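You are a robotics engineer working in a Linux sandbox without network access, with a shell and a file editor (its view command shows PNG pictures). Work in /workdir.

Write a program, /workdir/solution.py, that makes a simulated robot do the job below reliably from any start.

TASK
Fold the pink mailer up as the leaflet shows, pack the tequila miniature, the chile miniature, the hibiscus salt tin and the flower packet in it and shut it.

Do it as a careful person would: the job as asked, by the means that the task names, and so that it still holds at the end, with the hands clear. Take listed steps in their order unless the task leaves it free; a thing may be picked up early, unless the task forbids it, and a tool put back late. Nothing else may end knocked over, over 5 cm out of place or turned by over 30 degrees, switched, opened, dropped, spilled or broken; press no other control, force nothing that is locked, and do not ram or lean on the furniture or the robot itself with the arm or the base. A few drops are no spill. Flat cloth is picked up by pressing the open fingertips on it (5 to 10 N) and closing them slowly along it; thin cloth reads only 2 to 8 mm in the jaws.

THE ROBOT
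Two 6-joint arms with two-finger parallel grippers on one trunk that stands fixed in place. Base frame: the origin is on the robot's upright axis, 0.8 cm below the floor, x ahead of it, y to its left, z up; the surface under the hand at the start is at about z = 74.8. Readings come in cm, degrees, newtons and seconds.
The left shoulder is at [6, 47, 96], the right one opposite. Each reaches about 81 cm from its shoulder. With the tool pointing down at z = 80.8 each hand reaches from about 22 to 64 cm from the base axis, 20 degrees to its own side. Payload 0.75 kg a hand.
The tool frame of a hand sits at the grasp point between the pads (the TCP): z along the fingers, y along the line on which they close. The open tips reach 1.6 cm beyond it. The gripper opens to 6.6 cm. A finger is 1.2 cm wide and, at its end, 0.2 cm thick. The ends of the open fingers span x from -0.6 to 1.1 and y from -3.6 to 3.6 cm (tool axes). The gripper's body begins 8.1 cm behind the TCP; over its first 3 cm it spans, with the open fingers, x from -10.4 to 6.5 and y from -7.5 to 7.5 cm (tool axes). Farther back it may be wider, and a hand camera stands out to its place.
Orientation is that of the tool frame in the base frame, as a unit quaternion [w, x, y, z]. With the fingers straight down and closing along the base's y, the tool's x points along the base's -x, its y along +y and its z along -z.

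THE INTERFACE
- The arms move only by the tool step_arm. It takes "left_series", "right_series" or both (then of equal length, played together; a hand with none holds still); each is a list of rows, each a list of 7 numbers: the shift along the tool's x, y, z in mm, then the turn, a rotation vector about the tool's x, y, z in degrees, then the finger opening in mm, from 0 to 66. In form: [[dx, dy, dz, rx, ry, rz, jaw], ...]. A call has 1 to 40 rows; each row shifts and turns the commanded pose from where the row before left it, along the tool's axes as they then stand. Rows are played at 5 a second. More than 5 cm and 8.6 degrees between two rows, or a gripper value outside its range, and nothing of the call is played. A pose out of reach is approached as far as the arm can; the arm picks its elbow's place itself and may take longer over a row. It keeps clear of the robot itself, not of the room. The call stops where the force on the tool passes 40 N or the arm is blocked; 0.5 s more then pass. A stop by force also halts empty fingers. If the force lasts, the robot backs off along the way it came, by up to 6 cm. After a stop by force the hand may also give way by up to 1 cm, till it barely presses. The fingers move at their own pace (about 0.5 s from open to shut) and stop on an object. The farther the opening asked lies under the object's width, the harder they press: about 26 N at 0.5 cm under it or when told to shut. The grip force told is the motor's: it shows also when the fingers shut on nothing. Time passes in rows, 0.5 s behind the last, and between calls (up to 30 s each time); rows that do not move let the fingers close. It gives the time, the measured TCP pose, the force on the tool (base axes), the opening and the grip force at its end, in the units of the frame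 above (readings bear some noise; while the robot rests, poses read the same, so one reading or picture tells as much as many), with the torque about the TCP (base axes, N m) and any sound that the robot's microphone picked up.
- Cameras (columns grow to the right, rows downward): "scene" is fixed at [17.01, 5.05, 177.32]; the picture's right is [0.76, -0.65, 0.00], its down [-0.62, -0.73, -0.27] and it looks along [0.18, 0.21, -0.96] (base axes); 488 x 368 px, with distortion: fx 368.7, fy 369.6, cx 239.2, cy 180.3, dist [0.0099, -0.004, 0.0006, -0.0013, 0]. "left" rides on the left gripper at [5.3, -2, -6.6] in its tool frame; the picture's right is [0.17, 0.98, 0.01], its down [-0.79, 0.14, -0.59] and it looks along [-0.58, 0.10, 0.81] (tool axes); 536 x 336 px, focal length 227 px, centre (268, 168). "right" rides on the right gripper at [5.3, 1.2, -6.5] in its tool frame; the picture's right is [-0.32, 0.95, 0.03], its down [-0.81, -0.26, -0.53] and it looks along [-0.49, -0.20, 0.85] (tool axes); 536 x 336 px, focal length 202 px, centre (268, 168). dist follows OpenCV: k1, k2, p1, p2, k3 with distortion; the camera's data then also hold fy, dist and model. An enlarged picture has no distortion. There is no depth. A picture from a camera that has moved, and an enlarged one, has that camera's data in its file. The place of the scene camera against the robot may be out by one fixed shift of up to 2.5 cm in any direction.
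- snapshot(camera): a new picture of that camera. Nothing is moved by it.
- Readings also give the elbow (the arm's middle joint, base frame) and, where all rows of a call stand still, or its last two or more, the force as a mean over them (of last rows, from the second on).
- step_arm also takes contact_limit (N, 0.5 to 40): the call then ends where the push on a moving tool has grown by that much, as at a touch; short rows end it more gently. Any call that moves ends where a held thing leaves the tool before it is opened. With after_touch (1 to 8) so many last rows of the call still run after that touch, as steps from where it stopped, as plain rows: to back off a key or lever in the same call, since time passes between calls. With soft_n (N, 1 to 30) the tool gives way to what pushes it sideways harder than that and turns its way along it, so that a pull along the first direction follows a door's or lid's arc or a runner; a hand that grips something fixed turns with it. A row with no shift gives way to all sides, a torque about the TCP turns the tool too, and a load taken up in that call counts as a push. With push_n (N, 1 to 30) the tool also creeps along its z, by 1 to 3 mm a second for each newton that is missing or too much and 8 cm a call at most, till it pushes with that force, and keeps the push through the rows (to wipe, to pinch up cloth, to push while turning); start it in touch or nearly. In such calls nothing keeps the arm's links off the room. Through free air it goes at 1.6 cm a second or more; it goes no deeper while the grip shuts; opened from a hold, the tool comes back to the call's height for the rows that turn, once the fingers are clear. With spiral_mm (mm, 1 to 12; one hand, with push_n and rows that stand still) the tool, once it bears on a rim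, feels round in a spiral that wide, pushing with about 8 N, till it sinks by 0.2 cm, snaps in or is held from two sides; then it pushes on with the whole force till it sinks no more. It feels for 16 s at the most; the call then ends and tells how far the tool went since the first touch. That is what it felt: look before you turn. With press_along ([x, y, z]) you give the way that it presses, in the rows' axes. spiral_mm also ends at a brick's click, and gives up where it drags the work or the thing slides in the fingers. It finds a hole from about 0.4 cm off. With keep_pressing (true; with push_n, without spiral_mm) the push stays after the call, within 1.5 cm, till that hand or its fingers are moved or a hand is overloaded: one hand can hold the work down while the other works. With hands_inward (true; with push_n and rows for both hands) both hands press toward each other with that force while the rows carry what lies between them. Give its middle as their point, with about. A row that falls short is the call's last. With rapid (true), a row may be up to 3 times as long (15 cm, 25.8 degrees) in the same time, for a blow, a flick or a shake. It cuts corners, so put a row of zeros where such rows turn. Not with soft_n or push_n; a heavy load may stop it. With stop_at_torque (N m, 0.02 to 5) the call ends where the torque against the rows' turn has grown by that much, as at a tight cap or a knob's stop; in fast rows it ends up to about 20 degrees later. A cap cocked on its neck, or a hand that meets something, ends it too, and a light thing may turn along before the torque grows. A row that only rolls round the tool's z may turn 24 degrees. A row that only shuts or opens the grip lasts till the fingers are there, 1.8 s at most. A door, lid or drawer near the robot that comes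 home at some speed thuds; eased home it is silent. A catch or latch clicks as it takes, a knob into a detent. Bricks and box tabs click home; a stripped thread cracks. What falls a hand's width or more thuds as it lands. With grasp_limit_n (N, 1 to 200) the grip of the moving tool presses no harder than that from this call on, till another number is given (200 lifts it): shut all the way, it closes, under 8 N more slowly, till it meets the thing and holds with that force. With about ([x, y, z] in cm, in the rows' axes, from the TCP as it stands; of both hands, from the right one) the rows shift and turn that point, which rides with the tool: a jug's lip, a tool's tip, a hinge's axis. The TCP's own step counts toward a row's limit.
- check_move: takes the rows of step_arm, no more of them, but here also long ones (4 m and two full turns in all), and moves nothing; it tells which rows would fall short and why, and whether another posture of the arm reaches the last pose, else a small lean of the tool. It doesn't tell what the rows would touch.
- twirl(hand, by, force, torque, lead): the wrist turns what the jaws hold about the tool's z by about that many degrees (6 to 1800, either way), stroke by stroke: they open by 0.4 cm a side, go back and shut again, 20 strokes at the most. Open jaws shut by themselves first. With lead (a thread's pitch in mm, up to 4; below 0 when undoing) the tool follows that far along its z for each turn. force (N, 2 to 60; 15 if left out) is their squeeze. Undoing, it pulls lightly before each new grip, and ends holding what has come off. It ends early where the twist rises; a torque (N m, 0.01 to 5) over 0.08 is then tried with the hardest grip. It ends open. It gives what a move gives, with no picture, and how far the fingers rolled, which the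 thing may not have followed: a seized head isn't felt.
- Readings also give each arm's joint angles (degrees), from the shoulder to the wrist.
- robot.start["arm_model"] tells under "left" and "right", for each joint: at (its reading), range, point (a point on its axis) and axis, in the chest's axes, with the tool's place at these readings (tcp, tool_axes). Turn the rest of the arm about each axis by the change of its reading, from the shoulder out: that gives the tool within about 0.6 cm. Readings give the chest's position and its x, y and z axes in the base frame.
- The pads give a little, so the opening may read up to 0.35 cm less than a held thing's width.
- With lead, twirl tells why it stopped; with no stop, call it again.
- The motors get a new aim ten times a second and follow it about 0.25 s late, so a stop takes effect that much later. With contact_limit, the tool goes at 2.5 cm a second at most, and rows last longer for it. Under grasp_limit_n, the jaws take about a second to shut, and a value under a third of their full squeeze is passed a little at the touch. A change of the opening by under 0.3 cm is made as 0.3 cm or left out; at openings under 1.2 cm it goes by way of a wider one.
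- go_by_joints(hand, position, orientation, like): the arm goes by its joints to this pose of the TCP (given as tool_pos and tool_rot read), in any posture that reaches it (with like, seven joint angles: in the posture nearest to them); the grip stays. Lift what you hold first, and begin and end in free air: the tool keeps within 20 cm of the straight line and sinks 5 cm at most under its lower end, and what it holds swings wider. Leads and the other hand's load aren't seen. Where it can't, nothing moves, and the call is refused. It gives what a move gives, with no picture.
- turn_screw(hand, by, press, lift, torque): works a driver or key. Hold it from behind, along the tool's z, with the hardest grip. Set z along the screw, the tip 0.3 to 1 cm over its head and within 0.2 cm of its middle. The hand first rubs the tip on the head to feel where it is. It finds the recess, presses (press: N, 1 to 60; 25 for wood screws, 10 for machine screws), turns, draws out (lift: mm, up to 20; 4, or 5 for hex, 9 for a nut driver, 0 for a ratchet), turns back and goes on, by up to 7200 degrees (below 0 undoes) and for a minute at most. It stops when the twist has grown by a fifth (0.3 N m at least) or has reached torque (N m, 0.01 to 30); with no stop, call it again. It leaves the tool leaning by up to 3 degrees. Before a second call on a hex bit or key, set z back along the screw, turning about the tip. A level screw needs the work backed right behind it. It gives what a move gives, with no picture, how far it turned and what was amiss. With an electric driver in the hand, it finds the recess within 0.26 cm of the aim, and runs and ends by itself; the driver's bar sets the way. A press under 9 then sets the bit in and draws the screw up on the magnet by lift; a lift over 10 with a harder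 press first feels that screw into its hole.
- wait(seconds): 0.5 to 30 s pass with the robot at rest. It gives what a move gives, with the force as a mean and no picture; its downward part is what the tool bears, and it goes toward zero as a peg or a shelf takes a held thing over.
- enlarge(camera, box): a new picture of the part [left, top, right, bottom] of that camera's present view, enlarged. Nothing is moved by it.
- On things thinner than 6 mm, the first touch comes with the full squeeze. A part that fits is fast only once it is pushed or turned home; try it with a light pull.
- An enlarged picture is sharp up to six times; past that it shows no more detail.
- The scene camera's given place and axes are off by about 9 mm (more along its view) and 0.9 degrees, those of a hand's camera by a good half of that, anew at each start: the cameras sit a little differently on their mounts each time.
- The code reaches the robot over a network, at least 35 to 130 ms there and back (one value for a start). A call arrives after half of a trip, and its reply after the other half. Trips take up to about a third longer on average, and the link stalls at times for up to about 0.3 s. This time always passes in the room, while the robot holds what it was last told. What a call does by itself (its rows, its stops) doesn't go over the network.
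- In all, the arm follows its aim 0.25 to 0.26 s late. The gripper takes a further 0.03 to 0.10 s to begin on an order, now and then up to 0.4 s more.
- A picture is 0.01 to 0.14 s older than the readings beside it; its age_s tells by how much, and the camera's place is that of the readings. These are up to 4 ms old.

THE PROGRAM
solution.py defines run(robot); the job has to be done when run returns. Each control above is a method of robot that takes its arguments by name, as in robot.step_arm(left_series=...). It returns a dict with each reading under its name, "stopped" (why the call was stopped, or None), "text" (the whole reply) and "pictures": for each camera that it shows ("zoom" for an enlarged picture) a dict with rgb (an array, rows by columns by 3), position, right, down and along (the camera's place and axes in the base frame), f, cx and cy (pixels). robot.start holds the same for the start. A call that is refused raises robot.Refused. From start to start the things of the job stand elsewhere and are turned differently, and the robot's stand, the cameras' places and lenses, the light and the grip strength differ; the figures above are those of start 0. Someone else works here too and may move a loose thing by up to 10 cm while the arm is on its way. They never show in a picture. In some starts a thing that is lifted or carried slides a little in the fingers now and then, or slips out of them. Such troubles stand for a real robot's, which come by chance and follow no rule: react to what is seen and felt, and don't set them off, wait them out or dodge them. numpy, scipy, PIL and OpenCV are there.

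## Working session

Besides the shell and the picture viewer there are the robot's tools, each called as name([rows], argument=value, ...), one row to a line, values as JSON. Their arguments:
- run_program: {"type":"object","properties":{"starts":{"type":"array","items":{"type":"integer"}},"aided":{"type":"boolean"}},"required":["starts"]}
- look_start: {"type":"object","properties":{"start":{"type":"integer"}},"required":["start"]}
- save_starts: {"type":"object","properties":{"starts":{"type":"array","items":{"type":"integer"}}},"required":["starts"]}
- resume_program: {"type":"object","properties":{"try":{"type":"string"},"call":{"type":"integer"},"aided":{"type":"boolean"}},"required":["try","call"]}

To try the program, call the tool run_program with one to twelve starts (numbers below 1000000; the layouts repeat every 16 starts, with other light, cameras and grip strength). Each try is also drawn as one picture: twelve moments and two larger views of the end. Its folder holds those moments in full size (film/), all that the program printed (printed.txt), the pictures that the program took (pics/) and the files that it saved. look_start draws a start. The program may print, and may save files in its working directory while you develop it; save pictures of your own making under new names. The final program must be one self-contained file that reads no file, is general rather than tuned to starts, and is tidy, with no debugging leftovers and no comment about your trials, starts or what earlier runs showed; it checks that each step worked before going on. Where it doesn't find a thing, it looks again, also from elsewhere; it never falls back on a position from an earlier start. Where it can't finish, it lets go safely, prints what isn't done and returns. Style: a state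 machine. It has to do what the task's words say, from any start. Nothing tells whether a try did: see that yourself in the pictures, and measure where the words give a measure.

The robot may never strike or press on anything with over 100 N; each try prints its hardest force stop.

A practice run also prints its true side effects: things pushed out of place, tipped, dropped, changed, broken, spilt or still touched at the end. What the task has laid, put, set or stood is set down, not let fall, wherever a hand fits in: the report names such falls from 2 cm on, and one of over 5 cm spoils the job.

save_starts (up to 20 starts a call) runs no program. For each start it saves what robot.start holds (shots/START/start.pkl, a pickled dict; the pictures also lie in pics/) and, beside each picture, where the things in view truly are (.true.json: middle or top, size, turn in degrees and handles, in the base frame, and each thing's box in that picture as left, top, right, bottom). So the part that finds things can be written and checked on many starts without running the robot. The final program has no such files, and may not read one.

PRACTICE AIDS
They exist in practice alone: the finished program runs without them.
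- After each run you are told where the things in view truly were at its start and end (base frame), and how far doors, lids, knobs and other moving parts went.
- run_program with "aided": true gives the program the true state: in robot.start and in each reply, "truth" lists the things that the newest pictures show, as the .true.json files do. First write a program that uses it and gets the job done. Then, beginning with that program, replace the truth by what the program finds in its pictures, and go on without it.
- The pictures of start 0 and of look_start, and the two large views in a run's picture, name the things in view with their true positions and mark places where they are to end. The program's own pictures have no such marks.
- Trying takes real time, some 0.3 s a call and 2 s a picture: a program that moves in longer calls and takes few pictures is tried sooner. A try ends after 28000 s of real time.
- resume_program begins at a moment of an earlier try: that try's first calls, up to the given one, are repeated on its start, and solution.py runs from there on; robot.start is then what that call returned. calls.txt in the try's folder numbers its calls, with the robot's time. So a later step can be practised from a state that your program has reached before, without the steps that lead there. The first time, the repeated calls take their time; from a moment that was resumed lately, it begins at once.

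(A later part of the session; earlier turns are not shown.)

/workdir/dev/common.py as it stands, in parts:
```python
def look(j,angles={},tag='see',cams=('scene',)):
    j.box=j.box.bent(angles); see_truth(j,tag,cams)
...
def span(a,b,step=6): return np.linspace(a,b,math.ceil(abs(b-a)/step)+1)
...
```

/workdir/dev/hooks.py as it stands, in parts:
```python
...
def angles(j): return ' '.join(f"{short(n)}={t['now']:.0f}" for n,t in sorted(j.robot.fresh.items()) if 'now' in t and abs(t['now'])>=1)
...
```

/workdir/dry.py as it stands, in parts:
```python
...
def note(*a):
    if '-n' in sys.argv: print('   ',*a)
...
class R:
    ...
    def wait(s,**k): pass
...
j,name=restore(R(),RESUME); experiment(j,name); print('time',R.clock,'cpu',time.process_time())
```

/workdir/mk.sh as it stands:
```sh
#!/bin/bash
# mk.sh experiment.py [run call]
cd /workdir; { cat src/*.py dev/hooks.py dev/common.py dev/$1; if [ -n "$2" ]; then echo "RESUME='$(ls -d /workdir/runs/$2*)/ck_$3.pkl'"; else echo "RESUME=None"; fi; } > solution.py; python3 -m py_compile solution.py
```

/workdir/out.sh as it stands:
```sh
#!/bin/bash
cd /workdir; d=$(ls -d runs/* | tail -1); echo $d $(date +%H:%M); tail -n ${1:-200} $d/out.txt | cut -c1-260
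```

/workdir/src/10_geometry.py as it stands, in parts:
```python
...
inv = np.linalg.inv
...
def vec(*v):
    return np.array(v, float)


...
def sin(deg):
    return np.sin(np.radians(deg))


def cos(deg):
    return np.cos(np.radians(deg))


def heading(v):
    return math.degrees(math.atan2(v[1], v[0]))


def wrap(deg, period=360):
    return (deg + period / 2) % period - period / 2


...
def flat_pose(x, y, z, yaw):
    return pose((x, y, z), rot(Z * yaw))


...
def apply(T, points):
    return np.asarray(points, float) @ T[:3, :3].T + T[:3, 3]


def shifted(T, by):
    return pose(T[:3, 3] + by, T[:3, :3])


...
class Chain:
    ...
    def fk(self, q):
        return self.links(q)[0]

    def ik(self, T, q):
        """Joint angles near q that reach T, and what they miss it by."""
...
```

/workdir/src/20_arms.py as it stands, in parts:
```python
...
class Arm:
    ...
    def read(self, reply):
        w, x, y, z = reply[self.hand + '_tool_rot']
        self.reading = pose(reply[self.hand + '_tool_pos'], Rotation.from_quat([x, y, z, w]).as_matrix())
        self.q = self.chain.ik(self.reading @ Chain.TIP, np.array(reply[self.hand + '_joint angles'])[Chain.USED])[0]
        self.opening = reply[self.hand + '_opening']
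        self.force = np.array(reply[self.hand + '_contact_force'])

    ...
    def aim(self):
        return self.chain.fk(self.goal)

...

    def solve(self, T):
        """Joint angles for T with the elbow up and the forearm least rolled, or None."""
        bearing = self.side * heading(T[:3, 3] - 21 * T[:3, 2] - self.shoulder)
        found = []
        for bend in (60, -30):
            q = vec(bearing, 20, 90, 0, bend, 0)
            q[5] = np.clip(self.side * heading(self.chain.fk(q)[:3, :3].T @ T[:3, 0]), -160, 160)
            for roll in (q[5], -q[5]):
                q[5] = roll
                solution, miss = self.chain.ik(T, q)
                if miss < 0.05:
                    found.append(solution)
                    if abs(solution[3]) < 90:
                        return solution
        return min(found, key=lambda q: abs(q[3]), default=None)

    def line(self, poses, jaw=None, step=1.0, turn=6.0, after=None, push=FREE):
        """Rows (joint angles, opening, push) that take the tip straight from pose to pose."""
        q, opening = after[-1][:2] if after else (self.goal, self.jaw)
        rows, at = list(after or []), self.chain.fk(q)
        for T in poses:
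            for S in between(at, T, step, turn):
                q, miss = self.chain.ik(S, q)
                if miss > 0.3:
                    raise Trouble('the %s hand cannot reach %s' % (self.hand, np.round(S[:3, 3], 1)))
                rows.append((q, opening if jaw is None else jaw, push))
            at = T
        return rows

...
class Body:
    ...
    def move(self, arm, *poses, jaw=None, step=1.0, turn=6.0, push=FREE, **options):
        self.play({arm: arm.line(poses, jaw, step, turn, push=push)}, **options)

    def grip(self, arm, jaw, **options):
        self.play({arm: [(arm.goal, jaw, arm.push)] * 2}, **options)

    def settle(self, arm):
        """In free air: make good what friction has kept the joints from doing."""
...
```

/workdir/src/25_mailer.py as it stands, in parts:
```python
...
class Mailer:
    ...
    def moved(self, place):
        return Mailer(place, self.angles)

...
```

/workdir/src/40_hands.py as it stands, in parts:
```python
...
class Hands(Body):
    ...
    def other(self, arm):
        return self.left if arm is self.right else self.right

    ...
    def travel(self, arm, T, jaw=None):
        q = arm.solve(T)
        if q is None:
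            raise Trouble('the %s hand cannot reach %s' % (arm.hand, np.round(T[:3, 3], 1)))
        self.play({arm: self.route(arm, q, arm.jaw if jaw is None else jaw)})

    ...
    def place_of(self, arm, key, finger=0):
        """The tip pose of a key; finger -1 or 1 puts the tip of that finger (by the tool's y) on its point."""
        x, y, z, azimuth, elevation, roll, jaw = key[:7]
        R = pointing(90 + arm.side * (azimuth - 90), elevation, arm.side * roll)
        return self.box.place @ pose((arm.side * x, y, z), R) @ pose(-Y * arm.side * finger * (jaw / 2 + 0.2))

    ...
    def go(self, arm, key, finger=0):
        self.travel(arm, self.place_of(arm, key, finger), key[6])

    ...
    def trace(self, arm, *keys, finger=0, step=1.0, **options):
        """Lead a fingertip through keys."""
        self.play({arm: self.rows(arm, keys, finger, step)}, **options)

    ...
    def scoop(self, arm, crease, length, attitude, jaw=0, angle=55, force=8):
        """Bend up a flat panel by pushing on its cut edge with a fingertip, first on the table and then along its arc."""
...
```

```bash
cd /workdir && python3 - <<'E'
s=open('/workdir/src/20_arms.py').read()
a=s.index("    def solve(self, T):"); b=s.index("    def line(")
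s=s[:a]+'''    def solve(self, T):
        """Joint angles for T with the elbow up and the wrist bent its usual way, or None."""
        q = vec(self.side * heading(T[:3, 3] - 21 * T[:3, 2] - self.shoulder), 20, 90, 0, 60, 0)
        for forearm in (0, 100, -100):
            q[3], q[5] = forearm, 0
            roll = np.clip(self.side * heading(self.chain.fk(q)[:3, :3].T @ T[:3, 0]), -160, 160)
            for q[5] in (roll, -roll):
                solution, miss = self.chain.ik(T, q)
                if miss < 0.05 and solution[4] > 0:
                    return solution
        return None

'''+s[b:]
open('/workdir/src/20_arms.py','w').write(s)
E
./mk.sh x15.py 041 76; ./dry.py -q
```

```text
s_front:873 travel r n=19 [  51   32  115  104   17 -126] mailer:tip 0.9@18
s_front:873 trace r n=20 [  54   42  102  134   28 -150] mailer:cam 0.9@19
== lid
s_lid:885 trace l n=15 [ 33  30 113  83  46 -41] mailer:motor -3.4@11
== turn
time 94.39999999999999 cpu 1.230429599
```

resume_program(try="041_start9", call=76, aided=true)

```text
start 9: the program ran to its end; ended at 279 s after 70 calls; force stops 0; side effects: none; picture: runs/044_start9/film.png
truly, at the start (base frame, cm): pink mailer middle [31.8, 16.8, 74.4], turned -39.0 degrees; tequila miniature middle [22.1, 50.1, 75.2], turned 34.0 degrees; pink mailer inside top [32.1, 17.1, 74.5], turned -39.0 degrees; chile miniature middle [27.6, -9.7, 75.2], turned -47.0 degrees; hibiscus salt tin middle [40.2, 48.9, 75.1], turned 177.0 degrees; flower packet middle [42.7, -13.9, 75.2], turned -4.0 degrees; pink mailer front wall middle [26.2, 9.8, 74.4], turned to 0.0 degrees (shut 90.0, open 0.0); pink mailer right front ear middle [35.7, 2.3, 74.4], turned to -0.0 degrees (shut 90.0, open 0.0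); pink mailer right outer wall middle [41.9, 8.7, 74.4], turned to -0.0 degrees (shut 90.0, open 0.0); pink mailer right wall top middle [44.5, 6.6, 74.4], turned to 0.0 degrees (shut 90.0, open 0.0); pink mailer left front ear middle [16.8, 17.5, 74.4], turned to -0.0 degrees (shut 90.0, open 0.0); pink mailer right inner wall middle [47.1, 4.5, 74.4], turned to 0.0 degrees (shut 90.0, open 0.0); pink mailer left lid wing middle [34.5, 37.5, 74.4], turned to 0.0 degrees (shut 90.0, open 0.0); pink mailer left back ear middle [27.9, 31.2, 74.4], turned to 0.0 degrees (shut 90.0, open 0.0); pink mailer left outer wall middle [21.8, 24.8, 74.4], turned to -0.0 degrees (shut 90.0, open 0.0); pink mailer back wall middle [37.4, 23.7, 74.4], turned to -0.0 degrees (shut 90.0, open 0.0)
truly, at the end (base frame, cm): pink mailer middle [34.9, 9.4, 74.4], turned -12.0 degrees; tequila miniature middle [22.1, 50.1, 75.2], turned 34.0 degrees; pink mailer inside top [35.0, 9.8, 74.5], turned -12.0 degrees; chile miniature middle [25.4, -17.8, 75.2], turned -89.0 degrees; hibiscus salt tin middle [40.2, 48.9, 75.1], turned 177.0 degrees; flower packet middle [39.7, -20.7, 75.2], turned -3.0 degrees; pink mailer tuck flap middle [36.8, 18.6, 94.3], turned to -1.4 degrees (shut 90.0, open 0.0); pink mailer left lid wing middle [25.7, 19.3, 86.1], turned to -0.0 degrees (shut 90.0, open 0.0); pink mailer lid middle [36.5, 17.0, 86.1], turned to -2.8 degrees (shut 90.0, open 0.0); pink mailer right lid wing middle [47.2, 14.8, 86.2], turned to 0.6 degrees (shut 90.0, open 0.0); pink mailer left back ear middle [24.3, 18.0, 77.3], turned to -0.8 degrees (shut 90.0, open 0.0); pink mailer back wall middle [36.2, 15.6, 77.4], turned to 82.0 degrees (shut 90.0, open 0.0); pink mailer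 front wall middle [33.6, 3.3, 77.4], turned to 83.6 degrees (shut 90.0, open 0.0); pink mailer left front ear middle [21.8, 5.7, 77.3], turned to -0.6 degrees (shut 90.0, open 0.0); pink mailer right back ear middle [48.0, 13.2, 77.3], turned to -0.8 degrees (shut 90.0, open 0.0)
truly, parts that move: pink mailer front wall turns from 90 (shut) to 0 (open) degrees: 0 at the start, 0 to 140.3 on the way, 83.6 at the end; pink mailer right front ear turns from 90 (shut) to 0 (open) degrees: -0 at the start, -8.4 to 0.9 on the way, -0.6 at the end; pink mailer right outer wall turns from 90 (shut) to 0 (open) degrees: -0 at the start, -0 to 0.6 on the way, 0 at the end; pink mailer right wall top turns from 90 (shut) to 0 (open) degrees: 0 at the start, 0 to 0.1 on the way, 0.1 at the end; pink mailer left front ear turns from 90 (shut) to 0 (open) degrees: -0 at the start, -8.4 to 0.1 on the way, -0.6 at the end; pink mailer right inner wall turns from 90 (shut) to 0 (open) degrees: 0 at the start, 0 to 0 on the way, 0 at the end; pink mailer left lid wing turns from 90 (shut) to 0 (open) degrees: 0 at the start, 0 to 0 on the way, -0 at the end; pink mailer left back ear turns from 90 (shut) to 0 (open) degrees: 0 at the start, -12.7 to 0 on the way, -0.8 at the end
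```

```bash
cd /workdir && ./out.sh 70; ./sheet.py last -15: 5 320
```

```text
runs/044_start9 03:18
[80 153s] see: l [-8.1 33.8 30.6] e[-0.3 -0.4  0.1] r [ 1.9 -0.7  0.4] e[-0.1  0.3  0.3] |  | [34.5, 8.3, 74.4] -12.0 0
  land [-0.39 -0.17]
  edge [ 0.   -0.19]
  seat [ 0.01 -0.23]
  up [3.36 9.57] -0.38
[91 172s] scooped: l [ 1.1 28.7  3.6] e[ 0.1 -0.3  0.5] r [ 1.9 -1.   0.4] e[-0.1  0.2  0.3] | LID=8 | [34.4, 8.0, 74.4] -12.0 0
[98 185s] see: l [ 1.1 -0.5  0.5] e[0.1 0.  0.4] r [  2.8 -14.    4. ] e[-0.2  0.  -0. ] | LID=8 | [34.5, 8.0, 74.4] -12.0 0
  land [-0.43 -0.16]
  edge [-0.13 -0.17]
  seat [-0.1  -0.23]
  up [3.13 4.17] -1.01
[109 197s] scooped: l [ 1.  -0.4  0.5] e[0.1 0.1 0.4] r [  2.7 -11.8   3.2] e[-0.3  0.1 -0.1] | FW=7 LID=8 | [34.5, 8.0, 74.4] -12.0 0
  land [-0.38 -0.22]
  edge [-0.15 -0.21]
  seat [-0.15 -0.21]
  up [2.24 4.  ] -0.56
[119 208s] scooped: l [ 1.1 -0.4  0.5] e[0.2 0.2 0.4] r [  2.7 -13.4   2.9] e[-0.3  0.2 -0.1] | FW=23 LID=8 | [34.6, 8.1, 74.4] -12.0 0
[122 217s] 135: l [ 1.1 -0.5  0.5] e[0.2 0.2 0.4] r [-0.1 -3.   3.2] e[-0.1 -0.2 -0.4] | FW=136 LFE=-2 RFE=-2 | [34.6, 8.1, 74.4] -12.0 0
[124 218s] see: l [ 0.9 -0.4  1.8] e[ 0.1  0.3 -0.3] r [-0.1 -3.   3.1] e[-0.1 -0.2 -0.5] | FW=137 LFE=-3 RFE=-3 | [34.6, 8.1, 74.4] -12.0 0
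=== lid at call 124, 218s, cpu 1
[128 231s] arc1: l [-0.1 -2.6 19. ] e[-0.1  0.4 -0.1] r [-0.2 -3.1  2.9] e[-0.2 -0.2 -0.7] | BW=94 FW=139 LFE=-7 LID=28 RFE=-7 TF=3 | [34.6, 8.1, 74.4] -12.0 0
[130 236s] back: l [-0.1 21.8 13.8] e[-0.1 -0.2  0.2] r [-0.2 -3.   2.9] e[-0.2 -0.2 -0.7] | BW=41 FW=139 LFE=-7 LID=13 RFE=-7 TF=2 | [34.6, 8.1, 74.4] -12.0 0
[133 242s] 120: l [-0.3  1.8  7.5] e[-0.3  0.2  0. ] r [-0.2 -3.   2.9] e[-0.2 -0.2 -0.7] | BW=117 FW=139 LFE=-7 LID=11 RFE=-7 TF=-2 | [34.6, 8.1, 74.4] -12.0 0
[135 244s] 139: l [-0.2  0.   6.1] e[-0.2  0.6  0.5] r [-0.1 -3.1  2.8] e[-0.1 -0.3 -0.8] | BW=140 FW=140 LBE=-5 LFE=-8 LID=-18 RBE=-5 RFE=-8 TF=-11 | [34.6, 8.0, 74.4] -12.0 0
[138 264s] waited: l [-0.2  0.1  6.1] e[-0.2  0.6  0.5] r [-0.1 -3.   2.8] e[-0.1 -0.3 -0.8] | BW=142 FW=140 LBE=-13 LFE=-8 LID=-21 RBE=-13 RFE=-8 TF=-11 | [34.6, 8.0, 74.4] -12.0 0
[140 268s] see: l [0.4 8.9 8.5] e[0.4 0.  0.4] r [-0.1 -3.   2.8] e[-0.1 -0.3 -0.8] | BW=83 FW=140 LFE=-8 LID=-3 RFE=-8 TF=-1 | [34.7, 8.0, 74.4] -12.0 0
[142 270s] see: l [0.2 8.9 8.5] e[0.3 0.1 0.4] r [-0.3 -8.9  3.8] e[-0.3  0.1  0.1] | BW=82 FW=84 LID=-3 TF=-1 | [34.9, 9.4, 74.4] -12.0 0
[146 279s] parked: l [-8.5 33.2 30.6] e[-0.2 -0.   0.1] r [ -3.6 -33.8  33.4] e[-0.1 -0.3  0.1] | BW=82 FW=84 LID=-3 TF=-1 | [34.9, 9.4, 74.4] -12.0 0
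=== turn at call 146, 279s, cpu 1
/workdir/runs/044_start9 17
```

View /workdir/v/a.png

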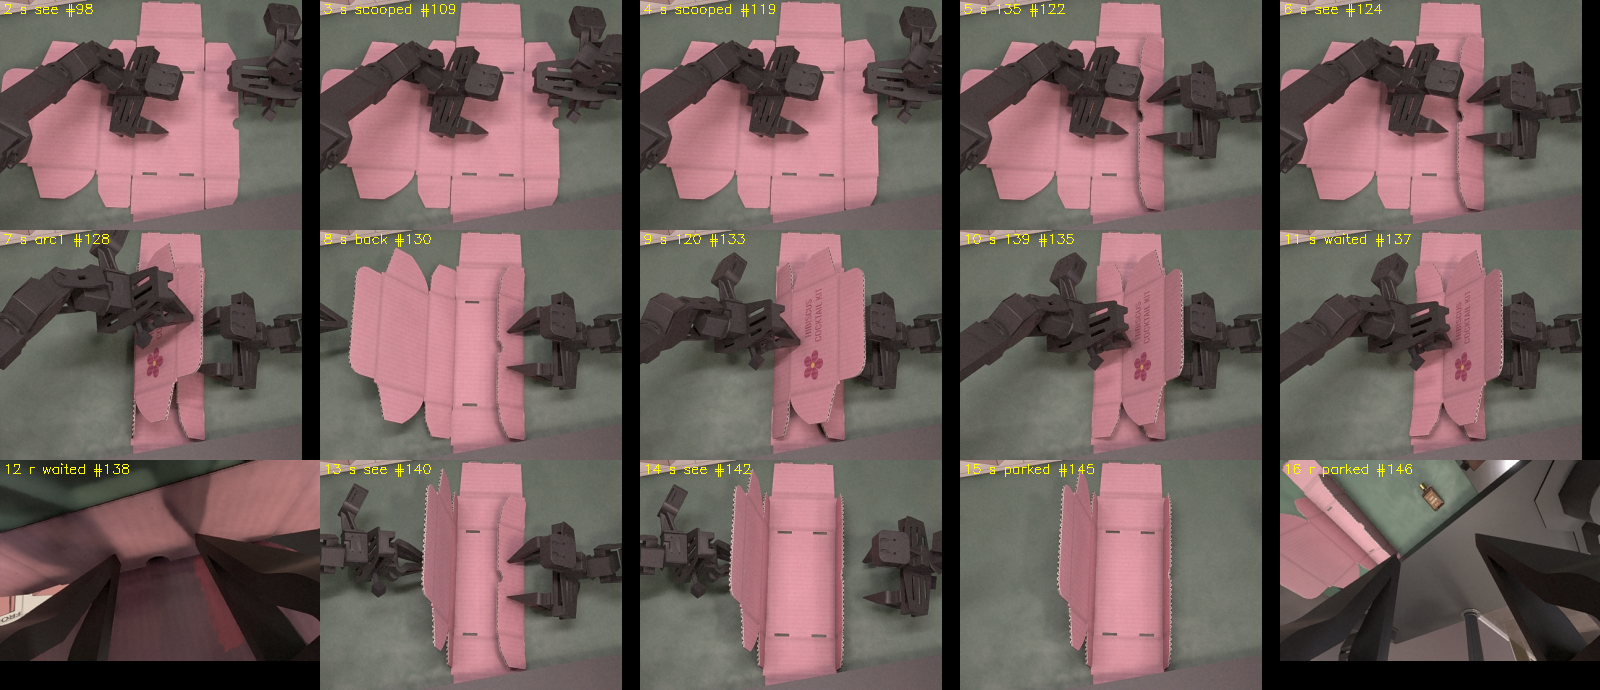

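```bash
cd /workdir && cat > dev/x16.py <<'E'
def clamp(j,a,x,y,z,att,press=0,jaw=3):
    T=j.place_of(a,(x,y,z,*att,0)); j.travel(a,shifted(T,-5*T[:3,2]),jaw); j.move(a,T); j.settle(a); j.grip(a,0); note('clamp',a.opening)
    if press: j.move(a,T,push=-press*Z)
def unclamp(j,a,jaw=3):
    j.move(a,a.aim); j.grip(a,jaw); j.move(a,shifted(a.aim,-5*a.aim[:3,2]))
def carry(j,a,to):
    B=j.box.place; turn=wrap(to[2]-heading(B[:3,0])); G=inv(B)@a.aim
    j.move(a,*[flat_pose(*(B[:2,3]+(vec(*to[:2])-B[:2,3])*t),B[2,3]+.2*(0<t<1),heading(B[:3,0])+turn*t)@G for t in np.linspace(0,1,9)],step=1.2,turn=5)
    j.box=j.box.moved(flat_pose(*to[:2],B[2,3],to[2])); j.look(tag='carried')
def s_turn(j):
    L,R=j.arms
    clamp(j,L,3,-6.3,3,(90,84,-90)); carry(j,L,(35,8.5,-90)); unclamp(j,L); j.look()
    clamp(j,L,4,-5.9,2.5,(180,70,180),8); j.look({'front wall':90},'anchored',('scene','left'))
    return 'ears'
def ears(j,A):
    h=A.hand+' '
    for s,name,lean in ((-1,'front ear',0),(1,'back ear',.45)):
        def K(a):
            r,off=4,np.interp(a,(0,60),(.7,.3))
            return (9.5+r*cos(a)+off*sin(a),s*(5.9+lean-r*sin(a)+off*cos(a)),3,180+s*np.interp(a,(0,130),(25,-10)),45,0,0)
        k=vec(*K(-18)); j.go(A,k+[3,0,1,0,0,0,0]); j.trace(A,*[K(a) for a in span(-18,125,12)],(13,s*2.5,3,180,45,0,0)); j.look({h+name:65},name)
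    K=lambda x,F=0:(x,.2,3,180,45,0,6.4,-F,0,0)
    j.trace(A,K(13),K(7.3,3)); j.look({h+'front ear':135,h+'back ear':135},'both',('scene',j.other(A).hand)); j.robot.wait(seconds=15); j.trace(A,K(7.3),K(14)); j.look({h+'front ear':80,h+'back ear':80},'ears',('scene',A.hand))
def s_ears(j):
    ears(j,j.right); return 'side'
def side(j,A):
    h=A.hand+' '; C=('scene',j.other(A).hand)
    def bent(a,b): return {h+'outer wall':a,h+'wall top':b/2,h+'inner wall':b/2}
    for el,jaw,F in ((80,0,9),(80,3,10),(85,3,10),(85,3,11)):
        j.scoop(A,(15.5,-1),7.2,(180,el,-90),jaw,65,F); j.look(bent(0,20),'scooped')
        e=apply(inv(j.box.place)@j.box.frames[h+'inner wall'],(A.side*22.7,0,0))*[A.side,1,1]; note('edge at',e)
        if e[2]>1.7: break
    def K(x,z,el,jaw=0): return (x,-1,z,180,el,-90,jaw)
    def U(a,r=11.6): return K(9.87+r*cos(a),.1+r*sin(a),np.interp(a,(0,20,70,110),(55,45,50,70)))
    def V(a,r=4.7):
        x=9.4+r*cos(a)+.5*sin(a); return K(x,6.1+r*sin(a)-.3*cos(a),np.interp(a,(135,180),(70,90)),np.interp(a,(140,175),(0,10.6-x)))
    j.go(A,K(24.5,2,55),-1); j.trace(A,K(24,.1,55),*[U(a) for a in span(0,50)],finger=-1); j.look(bent(30,40),'50',C)
    j.trace(A,*[U(a,np.interp(a,(50,100),(11.6,10.6))) for a in span(50,100)],finger=-1); j.look(bent(80,45),'100',C)
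    j.trace(A,U(100,10.6),*[V(a) for a in span(140,180,10)],finger=-1); j.look(bent(90,90),'180',C)
    j.trace(A,*[V(a) for a in span(180,235,8)],finger=-1); j.look(bent(90,145),'235',C)
    j.trace(A,V(235),V(250),finger=-1); j.look(bent(90,160),'250',C)
    j.trace(A,K(9.5,1.3,90,.5)); j.look(bent(90,180),'pinched',C); note(A.opening)
    j.trace(A,K(9.5,1.3,90,3),K(9.5,8,90,3)); j.look(tag='done',cams=C)
def s_side(j):
    side(j,j.right); return 'swap'
E
./mk.sh x16.py 044 146; ./dry.py | cut -c1-150
```

```text
clamp:862 travel l n=23 [62 42 68 -4 74 51]
clamp:862 move l n=5 [61 46 72 -4 67 51]
clamp:862 grip l n=2 [61 46 72 -4 67 51]
carry:868 move l n=17 [ 60  28 105  -8  44 -24] mailer:cam 1.0@16
unclamp:865 move l n=1 [ 60  28 105  -8  44 -24]
unclamp:865 grip l n=2 [ 60  28 105  -8  44 -24]
unclamp:865 move l n=5 [ 61  22 104  -7  51 -25]
clamp:862 travel l n=29 [ 47  15 121  26  31 116]
clamp:862 move l n=6 [ 49  24 120  32  25 111]
clamp:862 grip l n=2 [ 49  24 120  32  25 111] mailer:fing 0.6@0
clamp:863 move l n=1 [ 49  24 120  32  25 111] mailer:fing 0.6@0
== earsTraceback (most recent call last):
  File "/workdir/./dry.py", line 33, in <module>
    j,name=restore(R(),RESUME); experiment(j,name); print('time',R.clock,'cpu',time.process_time())
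                                ~~~~~~~~~~^^^^^^^^
  File "<string>", line 859, in experiment
  File "<string>", line 885, in s_ears
  File "<string>", line 881, in ears
  File "<string>", line 636, in go
  File "<string>", line 619, in travel
Trouble: the right hand cannot reach [27.2 -7.6 78.4]
```

```bash
cd /workdir && sed -i 's/180+s\*np.interp(a,(0,130),(25,-10)),45,0,0)/180+(s>0)*np.interp(a,(0,130),(25,0)),45 if s>0 else 55,0,0)/' dev/x16.py && ./mk.sh x16.py 044 146; ./dry.py | cut -c1-150 | tail -n +12
```

```text
== ears
ears:881 travel r n=16 [  52   24  122   76   21 -107]
ears:881 trace r n=22 [  46   33  113   93   29 -128]
ears:881 travel r n=12 [  31   48   78   53   62 -114]
ears:881 trace r n=22 [  41   37  104   81   33 -119] mailer:rail -0.8@15
ears:883 trace r n=9 [  49   40   97   80   28 -110] mailer:rail -0.2@8
ears:883 trace r n=8 [  42   35  110   87   32 -125] mailer:rail -0.2@0
== side
scoop:675 travel r n=15 [  46   28  109   12   36 -143]
scoop:676 trace r n=2 [  46   30  109   12   34 -144]
scoop:679 trace r n=4 [  46   31  109   13   33 -145]
scoop:684 trace r n=1 [  46   32  108   13   33 -144]
scoop:688 trace r n=1 [  46   32  108   13   33 -144]
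scoop:691 trace r n=19 [  50   28   99    9   46 -136]
scoop:693 trace r n=9 [  45   26  111   12   37 -144]
side:897 travel r n=56 [ 34  27 124  76  30 145]
side:897 trace r n=23 [ 40  21 117  72  32 160]
Traceback (most recent call last):
  File "/workdir/./dry.py", line 33, in <module>
    j,name=restore(R(),RESUME); experiment(j,name); print('time',R.clock,'cpu',time.process_time())
                                ~~~~~~~~~~^^^^^^^^
  File "<string>", line 859, in experiment
  File "<string>", line 905, in s_side
  File "<string>", line 898, in side
  File "<string>", line 650, in trace
  File "<string>", line 645, in rows
  File "<string>", line 219, in line
Trouble: the right hand cannot reach [34.  -6.  84.8]
```

```bash
cd /workdir && python3 - <<'E'
s=open('dev/x16.py').read()
s=s.replace("45 if s>0 else 55","35 if s>0 else 50").replace("(13,s*2.5,3,180,45,0,0)","(13,s*2.5,3,180,35,0,0)").replace("(x,.2,3,180,45,0,6.4","(x,.2,3,180,33,0,6.4")
s=s.replace("def K(x,z,el,jaw=0): return (x,-1,z,180,el,-90,jaw)","def K(x,z,el,jaw=0,roll=0): return (x,-1,z,180,el,roll,jaw)")
s=s.replace("np.interp(a,(135,180),(70,90)),np.interp(a,(140,175),(0,10.6-x)))","np.interp(a,(140,160),(80,90)),np.interp(a,(160,180),(0,10.6-x)),np.interp(a,(140,160),(-50,-90)))")
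open('dev/x16.py','w').write(s)
E
./mk.sh x16.py 044 146; ./dry.py -q | cut -c1-150
```

```text
carry:868 move l n=17 [ 60  28 105  -8  44 -24] mailer:cam 1.0@16
clamp:862 grip l n=2 [ 49  24 120  32  25 111] mailer:fing 0.6@0
clamp:863 move l n=1 [ 49  24 120  32  25 111] mailer:fing 0.6@0
== ears
ears:881 trace r n=22 [  38   40  107  100   41 -139] mailer:rail 0.2@15
ears:883 trace r n=9 [  46   43  102  107   38 -139] mailer:rail 0.4@8
ears:883 trace r n=8 [  39   38  113  107   43 -147] mailer:rail 0.4@0
== side
side:899 trace r n=28 [  60   49   58    0   73 -120] mailer:fing 0.9@19
side:900 trace r n=8 [  59   51   63    0   66 -121] mailer:fing 0.8@7
side:902 trace r n=15 [ 59  51  65   0  64 -31] hand:brkt -0.8@12 mailer:fing 0.2@9
side:903 trace r n=8 [ 59  45  62   0  73 -31] hand:brkt 0.1@0 mailer:fing 0.5@0
== swap
time 90.0 cpu 1.1400039
```

```bash
cd /workdir && sed -i 's/K(9.5,1.3,90,.5)/K(9.0,1.3,90,.5,-90)/; s/K(9.5,1.3,90,3),K(9.5,8,90,3)/K(9.5,1.3,90,3,-90),K(9.5,8,90,3,-90)/; s/j.trace(A,K(9.0,1.3,90,.5,-90))/j.trace(A,V(250),K(9.05,1.3,90,.5,-90),finger=-1)/' dev/x16.py && ./mk.sh x16.py 044 146; ./dry.py -q | cut -c1-150 | tail -6
```

```text
== side
side:899 trace r n=28 [  60   49   58    0   73 -120] mailer:fing 0.9@19
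side:900 trace r n=8 [  59   51   63    0   66 -121] mailer:fing 0.8@7
side:902 trace r n=5 [  59   50   66    0   64 -121] mailer:fing 0.6@4
== swap
time 88.0 cpu 1.06678965
```

resume_program(try="044_start9", call=146, aided=true)

```text
start 9: the program ran to its end; ended at 402 s after 72 calls; force stops 0; side effects: kit box front is still touched; picture: runs/045_start9/film.png
truly, at the start (base frame, cm): pink mailer middle [31.8, 16.8, 74.4], turned -39.0 degrees; tequila miniature middle [22.1, 50.1, 75.2], turned 34.0 degrees; pink mailer inside top [32.1, 17.1, 74.5], turned -39.0 degrees; chile miniature middle [27.6, -9.7, 75.2], turned -47.0 degrees; hibiscus salt tin middle [40.2, 48.9, 75.1], turned 177.0 degrees; flower packet middle [42.7, -13.9, 75.2], turned -4.0 degrees; pink mailer front wall middle [26.2, 9.8, 74.4], turned to 0.0 degrees (shut 90.0, open 0.0); pink mailer right front ear middle [35.7, 2.3, 74.4], turned to -0.0 degrees (shut 90.0, open 0.0); pink mailer right outer wall middle [41.9, 8.7, 74.4], turned to -0.0 degrees (shut 90.0, open 0.0); pink mailer right wall top middle [44.5, 6.6, 74.4], turned to 0.0 degrees (shut 90.0, open 0.0); pink mailer left front ear middle [16.8, 17.5, 74.4], turned to -0.0 degrees (shut 90.0, open 0.0); pink mailer right inner wall middle [47.1, 4.5, 74.4], turned to 0.0 degrees (shut 90.0, open 0.0); pink mailer left lid wing middle [34.5, 37.5, 74.4], turned to 0.0 degrees (shut 90.0, open 0.0); pink mailer left back ear middle [27.9, 31.2, 74.4], turned to 0.0 degrees (shut 90.0, open 0.0); pink mailer left outer wall middle [21.8, 24.8, 74.4], turned to -0.0 degrees (shut 90.0, open 0.0); pink mailer back wall middle [37.4, 23.7, 74.4], turned to -0.0 degrees (shut 90.0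, open 0.0)
truly, at the end (base frame, cm): pink mailer middle [34.3, 9.2, 74.4], turned -89.0 degrees; pink mailer inside top [34.7, 9.2, 74.5], turned -89.0 degrees; chile miniature middle [25.4, -17.8, 75.2], turned -89.0 degrees; hibiscus salt tin middle [40.2, 48.9, 75.1], turned 177.0 degrees; flower packet middle [39.7, -20.7, 75.2], turned -3.0 degrees; pink mailer front wall middle [28.4, 9.1, 77.4], turned to 90.1 degrees (shut 90.0, open 0.0); pink mailer right front ear middle [31.2, -0.5, 77.3], turned to 87.3 degrees (shut 90.0, open 0.0); pink mailer left front ear middle [28.1, 21.2, 77.3], turned to -0.5 degrees (shut 90.0, open 0.0); pink mailer right back ear middle [38.7, -0.8, 77.9], turned to 76.5 degrees (shut 90.0, open 0.0); pink mailer right outer wall middle [34.5, -3.7, 74.4], turned to 0.2 degrees (shut 90.0, open 0.0); pink mailer left outer wall middle [34.0, 22.1, 74.4], turned to 0.0 degrees (shut 90.0, open 0.0); pink mailer right wall top middle [34.6, -7.1, 74.4], turned to 0.9 degrees (shut 90.0, open 0.0); pink mailer right lid wing middle [44.0, -1.5, 85.7], turned to 0.6 degrees (shut 90.0, open 0.0); pink mailer right inner wall middle [34.7, -10.2, 75.5], turned to 19.6 degrees (shut 90.0, open 0.0); pink mailer left wall top middle [33.9, 25.5, 74.4], turned to -0.0 degrees (shut 90.0, open 0.0); pink mailer back wall middle [41.0, 9.4, 77.3], turned to 74.2 degrees (shut 90.0, open 0.0)
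truly, parts that move: pink mailer front wall turns from 90 (shut) to 0 (open) degrees: 0 at the start, 0 to 140.3 on the way, 90.1 at the end; pink mailer right front ear turns from 90 (shut) to 0 (open) degrees: -0 at the start, -8.4 to 146.4 on the way, 87.3 at the end; pink mailer right outer wall turns from 90 (shut) to 0 (open) degrees: -0 at the start, -0 to 8.9 on the way, 0.2 at the end; pink mailer right wall top turns from 90 (shut) to 0 (open) degrees: 0 at the start, -1.9 to 14.8 on the way, 0.9 at the end; pink mailer left front ear turns from 90 (shut) to 0 (open) degrees: -0 at the start, -8.4 to 0.1 on the way, -0.5 at the end; pink mailer right inner wall turns from 90 (shut) to 0 (open) degrees: 0 at the start, 0 to 46.9 on the way, 19.6 at the end; pink mailer left lid wing turns from 90 (shut) to 0 (open) degrees: 0 at the start, 0 to 0 on the way, -0 at the end; pink mailer left back ear turns from 90 (shut) to 0 (open) degrees: 0 at the start, -12.7 to 0 on the way, -0.7 at the end
```

```bash
cd /workdir && ./out.sh 70; ./sheet.py last -24: 6 300
```

```text
runs/045_start9 03:32
clamp 0.2
[152 292s] carried: l [-3.1 -6.2  3. ] e[-0.1  0.1 -0. ] r [ 31.9 -10.2  33.5] e[ 0.3 -0.1  0.2] | BW=74 FW=84 LID=-4 | [34.5, 9.1, 74.4] -89.0 0
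[156 296s] see: l [-3.3 -7.   7.4] e[-0.4 -0.2 -0.5] r [ 31.9 -10.8  33.5] e[ 0.3 -0.1  0.2] | BW=74 FW=84 LID=-4 | [34.4, 9.1, 74.4] -89.0 0
clamp 0.2
[165 308s] anchored: l [-4.1 -6.1  2.5] e[-0.1 -0.2 -0. ] r [ 32.  -10.5  33.5] e[ 0.3 -0.1  0.2] | BW=74 FW=90 LID=-4 | [34.3, 9.1, 74.4] -89.0 0
=== ears at call 165, 308s, cpu 1
[168 318s] front ear: l [-4.2 -5.9  2.5] e[-0.2 -0.2 -0. ] r [12.7 -2.6  3.3] e[-0.3 -0.1  0.3] | BW=74 FW=90 RFE=61 | [34.3, 9.1, 74.4] -89.0 0
[171 326s] back ear: l [-4.2 -5.9  2.5] e[-0.2 -0.2 -0. ] r [12.7  2.3  2.9] e[-0.3 -0.2 -0.1] | FW=90 RBE=59 RFE=61 | [34.2, 9.1, 74.4] -89.0 0
[174 328s] both: l [-4.2 -5.9  2.5] e[-0.2 -0.2 -0. ] r [ 7.1 -0.4  3.2] e[-0.2 -0.6  0.2] | BW=74 FW=90 RBE=128 RFE=146 | [34.2, 9.1, 74.4] -89.0 0
[178 346s] ears: l [-4.2 -5.9  2.5] e[-0.2 -0.2 -0. ] r [13.7 -0.   3. ] e[-0.3 -0.2 -0. ] | FW=90 RBE=76 RFE=87 | [34.2, 9.1, 74.4] -89.0 0
=== side at call 178, 346s, cpu 1
  land [-0.43 -0.22]
  edge [-0.   -0.22]
  seat [ 0.01 -0.22]
  up [4.5  5.74] -0.86
[187 361s] scooped: l [-4.2 -5.9  2.5] e[-0.2 -0.2 -0. ] r [23.9 -1.1  3.2] e[-0.3 -0.1  0.2] | BW=74 FW=90 RFE=87 RIW=16 | [34.2, 9.1, 74.4] -89.0 0
edge at [22.42  0.    1.67]
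  land [-0.27 -0.24]
  edge [ 0.1  -0.23]
  seat [ 0.09 -0.23]
  up [4.02 5.65] -0.72
[196 374s] scooped: l [-4.2 -5.9  2.5] e[-0.2 -0.2 -0. ] r [22.3 -1.1  3.4] e[-0.3 -0.1  0.1] | BW=74 FW=90 RBE=76 RFE=87 RIW=20 RWT=2 | [34.2, 9.1, 74.4] -89.0 0
edge at [22.23  0.    2.23]
[200 383s] 50: l [-4.2 -5.8  2.5] e[-0.2 -0.1 -0. ] r [17.5 -1.4  8.8] e[ 0.2 -0.2 -0.2] | FW=90 RBE=76 RFE=87 RIW=20 | [34.3, 9.2, 74.4] -89.0 0
[203 388s] 100: l [-4.1 -5.9  2.5] e[-0.2 -0.1 -0. ] r [ 8.2 -1.3 10.5] e[ 0.2 -0.1 -0.1] | BW=74 FW=90 LID=-4 RBE=76 RFE=87 | [34.3, 9.2, 74.4] -89.0 0
[206 394s] 180: l [-4.1 -5.9  2.5] e[-0.2 -0.1 -0. ] r [ 7.9 -1.1  6.1] e[ 0.1 -0.1 -0.3] | BW=74 FW=90 RBE=76 RFE=87 | [34.3, 9.2, 74.4] -89.0 0
[209 396s] 235: l [-4.1 -5.9  2.5] e[-0.2 -0.1 -0. ] r [ 8.6 -1.1  2.4] e[-0.1 -0.1  0. ] | BW=74 FW=90 RBE=76 RFE=87 RIW=20 | [34.3, 9.2, 74.4] -89.0 0
[212 398s] 250: l [-4.1 -5.9  2.5] e[-0.2 -0.1 -0. ] r [ 9.1 -1.1  1.6] e[-0.1 -0.1 -0.2] | BW=74 FW=90 RBE=76 RFE=87 RIW=20 | [34.3, 9.2, 74.4] -89.0 0
[215 400s] pinched: l [-4.1 -5.9  2.5] e[-0.2 -0.1 -0. ] r [ 9.4 -1.1  1. ] e[-0.1 -0.1 -0.3] | BW=74 FW=90 RBE=76 RFE=91 RIW=20 | [34.3, 9.2, 74.4] -89.0 0
0.39
[218 402s] done: l [-4.1 -5.9  2.5] e[-0.2 -0.1 -0. ] r [ 9.7 -1.2  7.4] e[ 0.2 -0.2 -0.6] | FW=90 RBE=76 RFE=87 RIW=20 | [34.3, 9.2, 74.4] -89.0 0
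=== swap at call 218, 402s, cpu 2
/workdir/runs/045_start9 26
```

View /workdir/v/a.png

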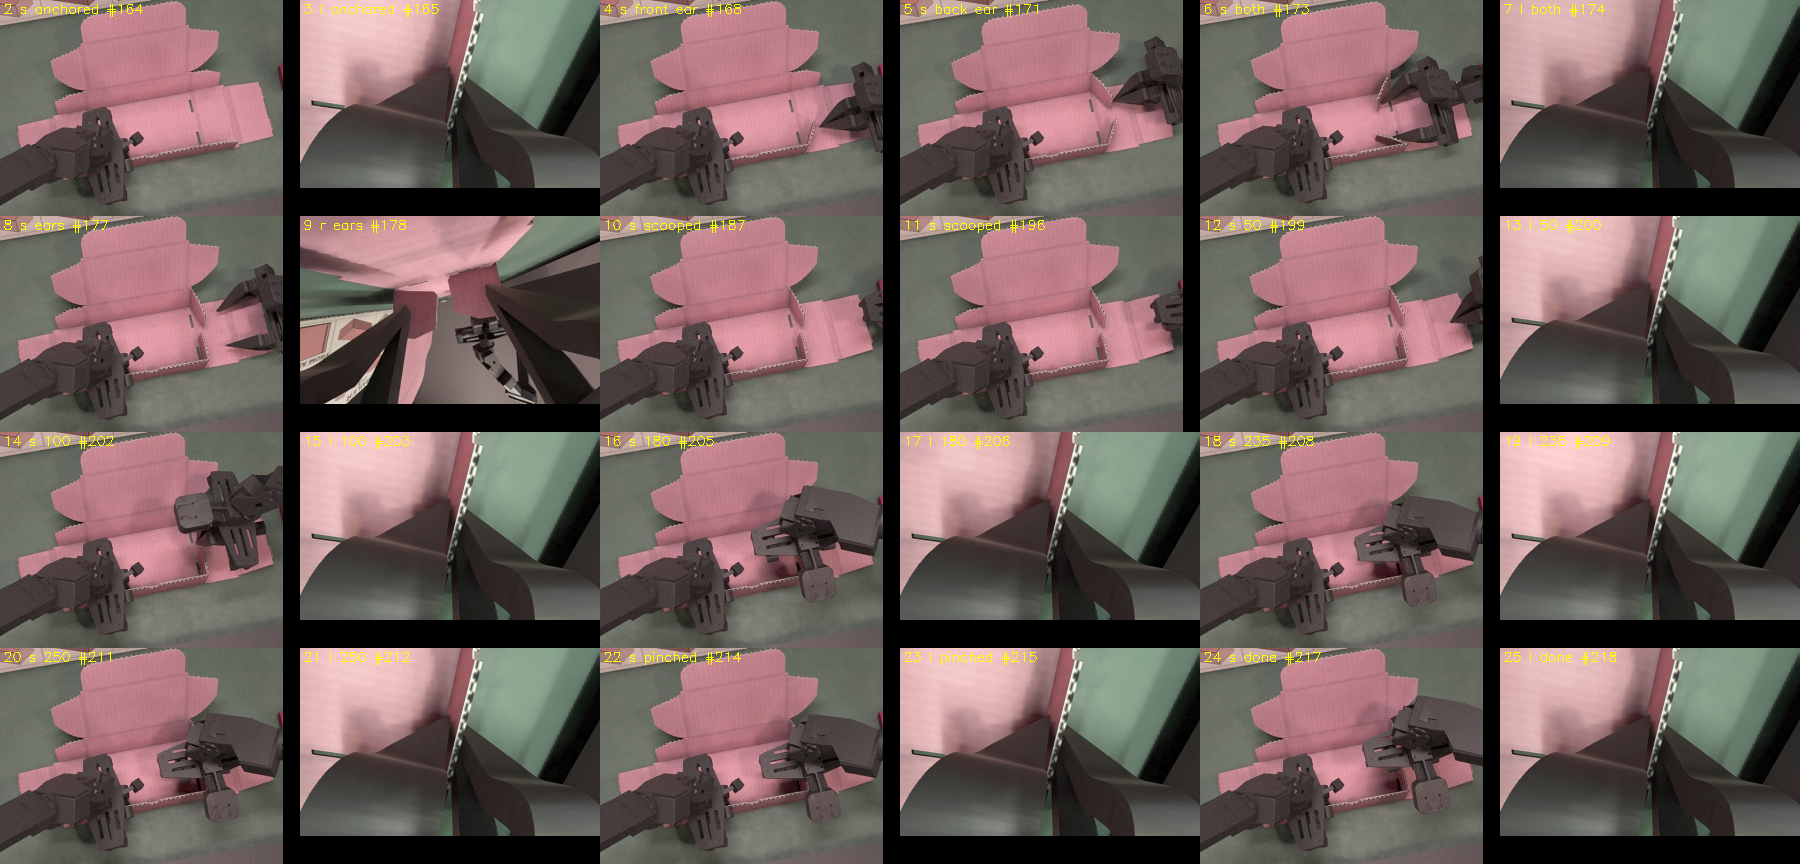

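```bash
cd /workdir && python3 - <<'E'
s=open('dev/x16.py').read()
s=s.replace("    clamp(j,L,3,-6.3,3,(90,84,-90)); carry(j,L,(35,8.5,-90))","    j.robot.wait(seconds=15); j.look(tag='idle'); clamp(j,L,3,-6.3,3,(90,84,-90)); j.look(tag='clamped'); carry(j,L,(35,8.5,-50)); carry(j,L,(35,8.5,-90))")
s=s.replace("j.trace(A,K(24,.1,55),*[U(a) for a in span(0,50)],finger=-1); j.look(bent(30,40),'50',C)","""j.look(tag='pre',cams=('scene',A.hand)); j.trace(A,K(24,.1,55),U(0),finger=-1); j.look(tag='0',cams=('scene',A.hand))
    for a0,a1 in ((0,8),(8,16),(16,24),(24,35),(35,50)): j.trace(A,*[U(a,np.interp(a,(0,24),(11.6,10.6))) for a in span(a0,a1)],finger=-1); j.look(tag=str(a1),cams=('scene',A.hand))
    assert j.box.angles[h+'outer wall']>5""").replace("U(a,np.interp(a,(50,100),(11.6,10.6)))","U(a,10.6)").replace("C=('scene',j.other(A).hand)","C=('scene',A.hand)")
open('dev/x16.py','w').write(s)
E
./mk.sh x16.py 044 146
```

```text
(no output)
```

resume_program(try="044_start9", call=146, aided=true)

```text
start 9: the program ran to its end; ended at 428 s after 97 calls; force stops 0; side effects: kit box front is still touched; kit box right roll is still touched; kit box right inner is still touched; picture: runs/046_start9/film.png
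truly, at the start (base frame, cm): pink mailer middle [31.8, 16.8, 74.4], turned -39.0 degrees; tequila miniature middle [22.1, 50.1, 75.2], turned 34.0 degrees; pink mailer inside top [32.1, 17.1, 74.5], turned -39.0 degrees; chile miniature middle [27.6, -9.7, 75.2], turned -47.0 degrees; hibiscus salt tin middle [40.2, 48.9, 75.1], turned 177.0 degrees; flower packet middle [42.7, -13.9, 75.2], turned -4.0 degrees; pink mailer front wall middle [26.2, 9.8, 74.4], turned to 0.0 degrees (shut 90.0, open 0.0); pink mailer right front ear middle [35.7, 2.3, 74.4], turned to -0.0 degrees (shut 90.0, open 0.0); pink mailer right outer wall middle [41.9, 8.7, 74.4], turned to -0.0 degrees (shut 90.0, open 0.0); pink mailer right wall top middle [44.5, 6.6, 74.4], turned to 0.0 degrees (shut 90.0, open 0.0); pink mailer left front ear middle [16.8, 17.5, 74.4], turned to -0.0 degrees (shut 90.0, open 0.0); pink mailer right inner wall middle [47.1, 4.5, 74.4], turned to 0.0 degrees (shut 90.0, open 0.0); pink mailer left lid wing middle [34.5, 37.5, 74.4], turned to 0.0 degrees (shut 90.0, open 0.0); pink mailer left back ear middle [27.9, 31.2, 74.4], turned to 0.0 degrees (shut 90.0, open 0.0); pink mailer left outer wall middle [21.8, 24.8, 74.4], turned to -0.0 degrees (shut 90.0, open 0.0); pink mailer back wall middle [37.4, 23.7, 74.4], turned to -0.0 degrees (shut 90.0, open 0.0)
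truly, at the end (base frame, cm): pink mailer middle [33.9, 8.6, 74.4], turned -90.0 degrees; pink mailer inside top [34.3, 8.6, 74.5], turned -90.0 degrees; chile miniature middle [25.4, -17.8, 75.2], turned -89.0 degrees; hibiscus salt tin middle [40.2, 48.9, 75.1], turned 177.0 degrees; flower packet middle [39.7, -20.7, 75.2], turned -3.0 degrees; pink mailer right wall top middle [33.8, -1.8, 80.8], turned to 16.8 degrees (shut 90.0, open 0.0); pink mailer right inner wall middle [33.8, 1.1, 80.3], turned to 96.1 degrees (shut 90.0, open 0.0); pink mailer front wall middle [27.9, 8.7, 77.4], turned to 89.3 degrees (shut 90.0, open 0.0); pink mailer right back ear middle [37.9, -1.0, 77.8], turned to 87.6 degrees (shut 90.0, open 0.0); pink mailer left front ear middle [27.9, 20.8, 77.3], turned to -0.5 degrees (shut 90.0, open 0.0); pink mailer left outer wall middle [33.9, 21.5, 74.4], turned to 0.6 degrees (shut 90.0, open 0.0); pink mailer right lid wing middle [42.9, -2.3, 85.9], turned to 0.6 degrees (shut 90.0, open 0.0); pink mailer back wall middle [40.5, 8.6, 77.3], turned to 76.1 degrees (shut 90.0, open 0.0); pink mailer left wall top middle [33.9, 24.9, 74.4], turned to -0.0 degrees (shut 90.0, open 0.0); pink mailer lid middle [42.9, 8.6, 85.8], turned to -3.4 degrees (shut 90.0, open 0.0); pink mailer left back ear middle [40.5, 20.7, 77.2], turned to -0.7 degrees (shut 90.0, open 0.0)
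truly, parts that move: pink mailer front wall turns from 90 (shut) to 0 (open) degrees: 0 at the start, 0 to 89.9 on the way, 89.3 at the end; pink mailer right front ear turns from 90 (shut) to 0 (open) degrees: -0 at the start, -0.6 to 145.4 on the way, 89 at the end; pink mailer right outer wall turns from 90 (shut) to 0 (open) degrees: -0 at the start, -0 to 89.9 on the way, 83.6 at the end; pink mailer right wall top turns from 90 (shut) to 0 (open) degrees: 0 at the start, -0.7 to 28.3 on the way, 16.8 at the end; pink mailer left front ear turns from 90 (shut) to 0 (open) degrees: -0 at the start, -0.6 to -0 on the way, -0.5 at the end; pink mailer right inner wall turns from 90 (shut) to 0 (open) degrees: 0 at the start, 0 to 119.6 on the way, 96.1 at the end; pink mailer left lid wing turns from 90 (shut) to 0 (open) degrees: 0 at the start, 0 to 0 on the way, -0 at the end; pink mailer left back ear turns from 90 (shut) to 0 (open) degrees: 0 at the start, -0.8 to 0 on the way, -0.7 at the end
```

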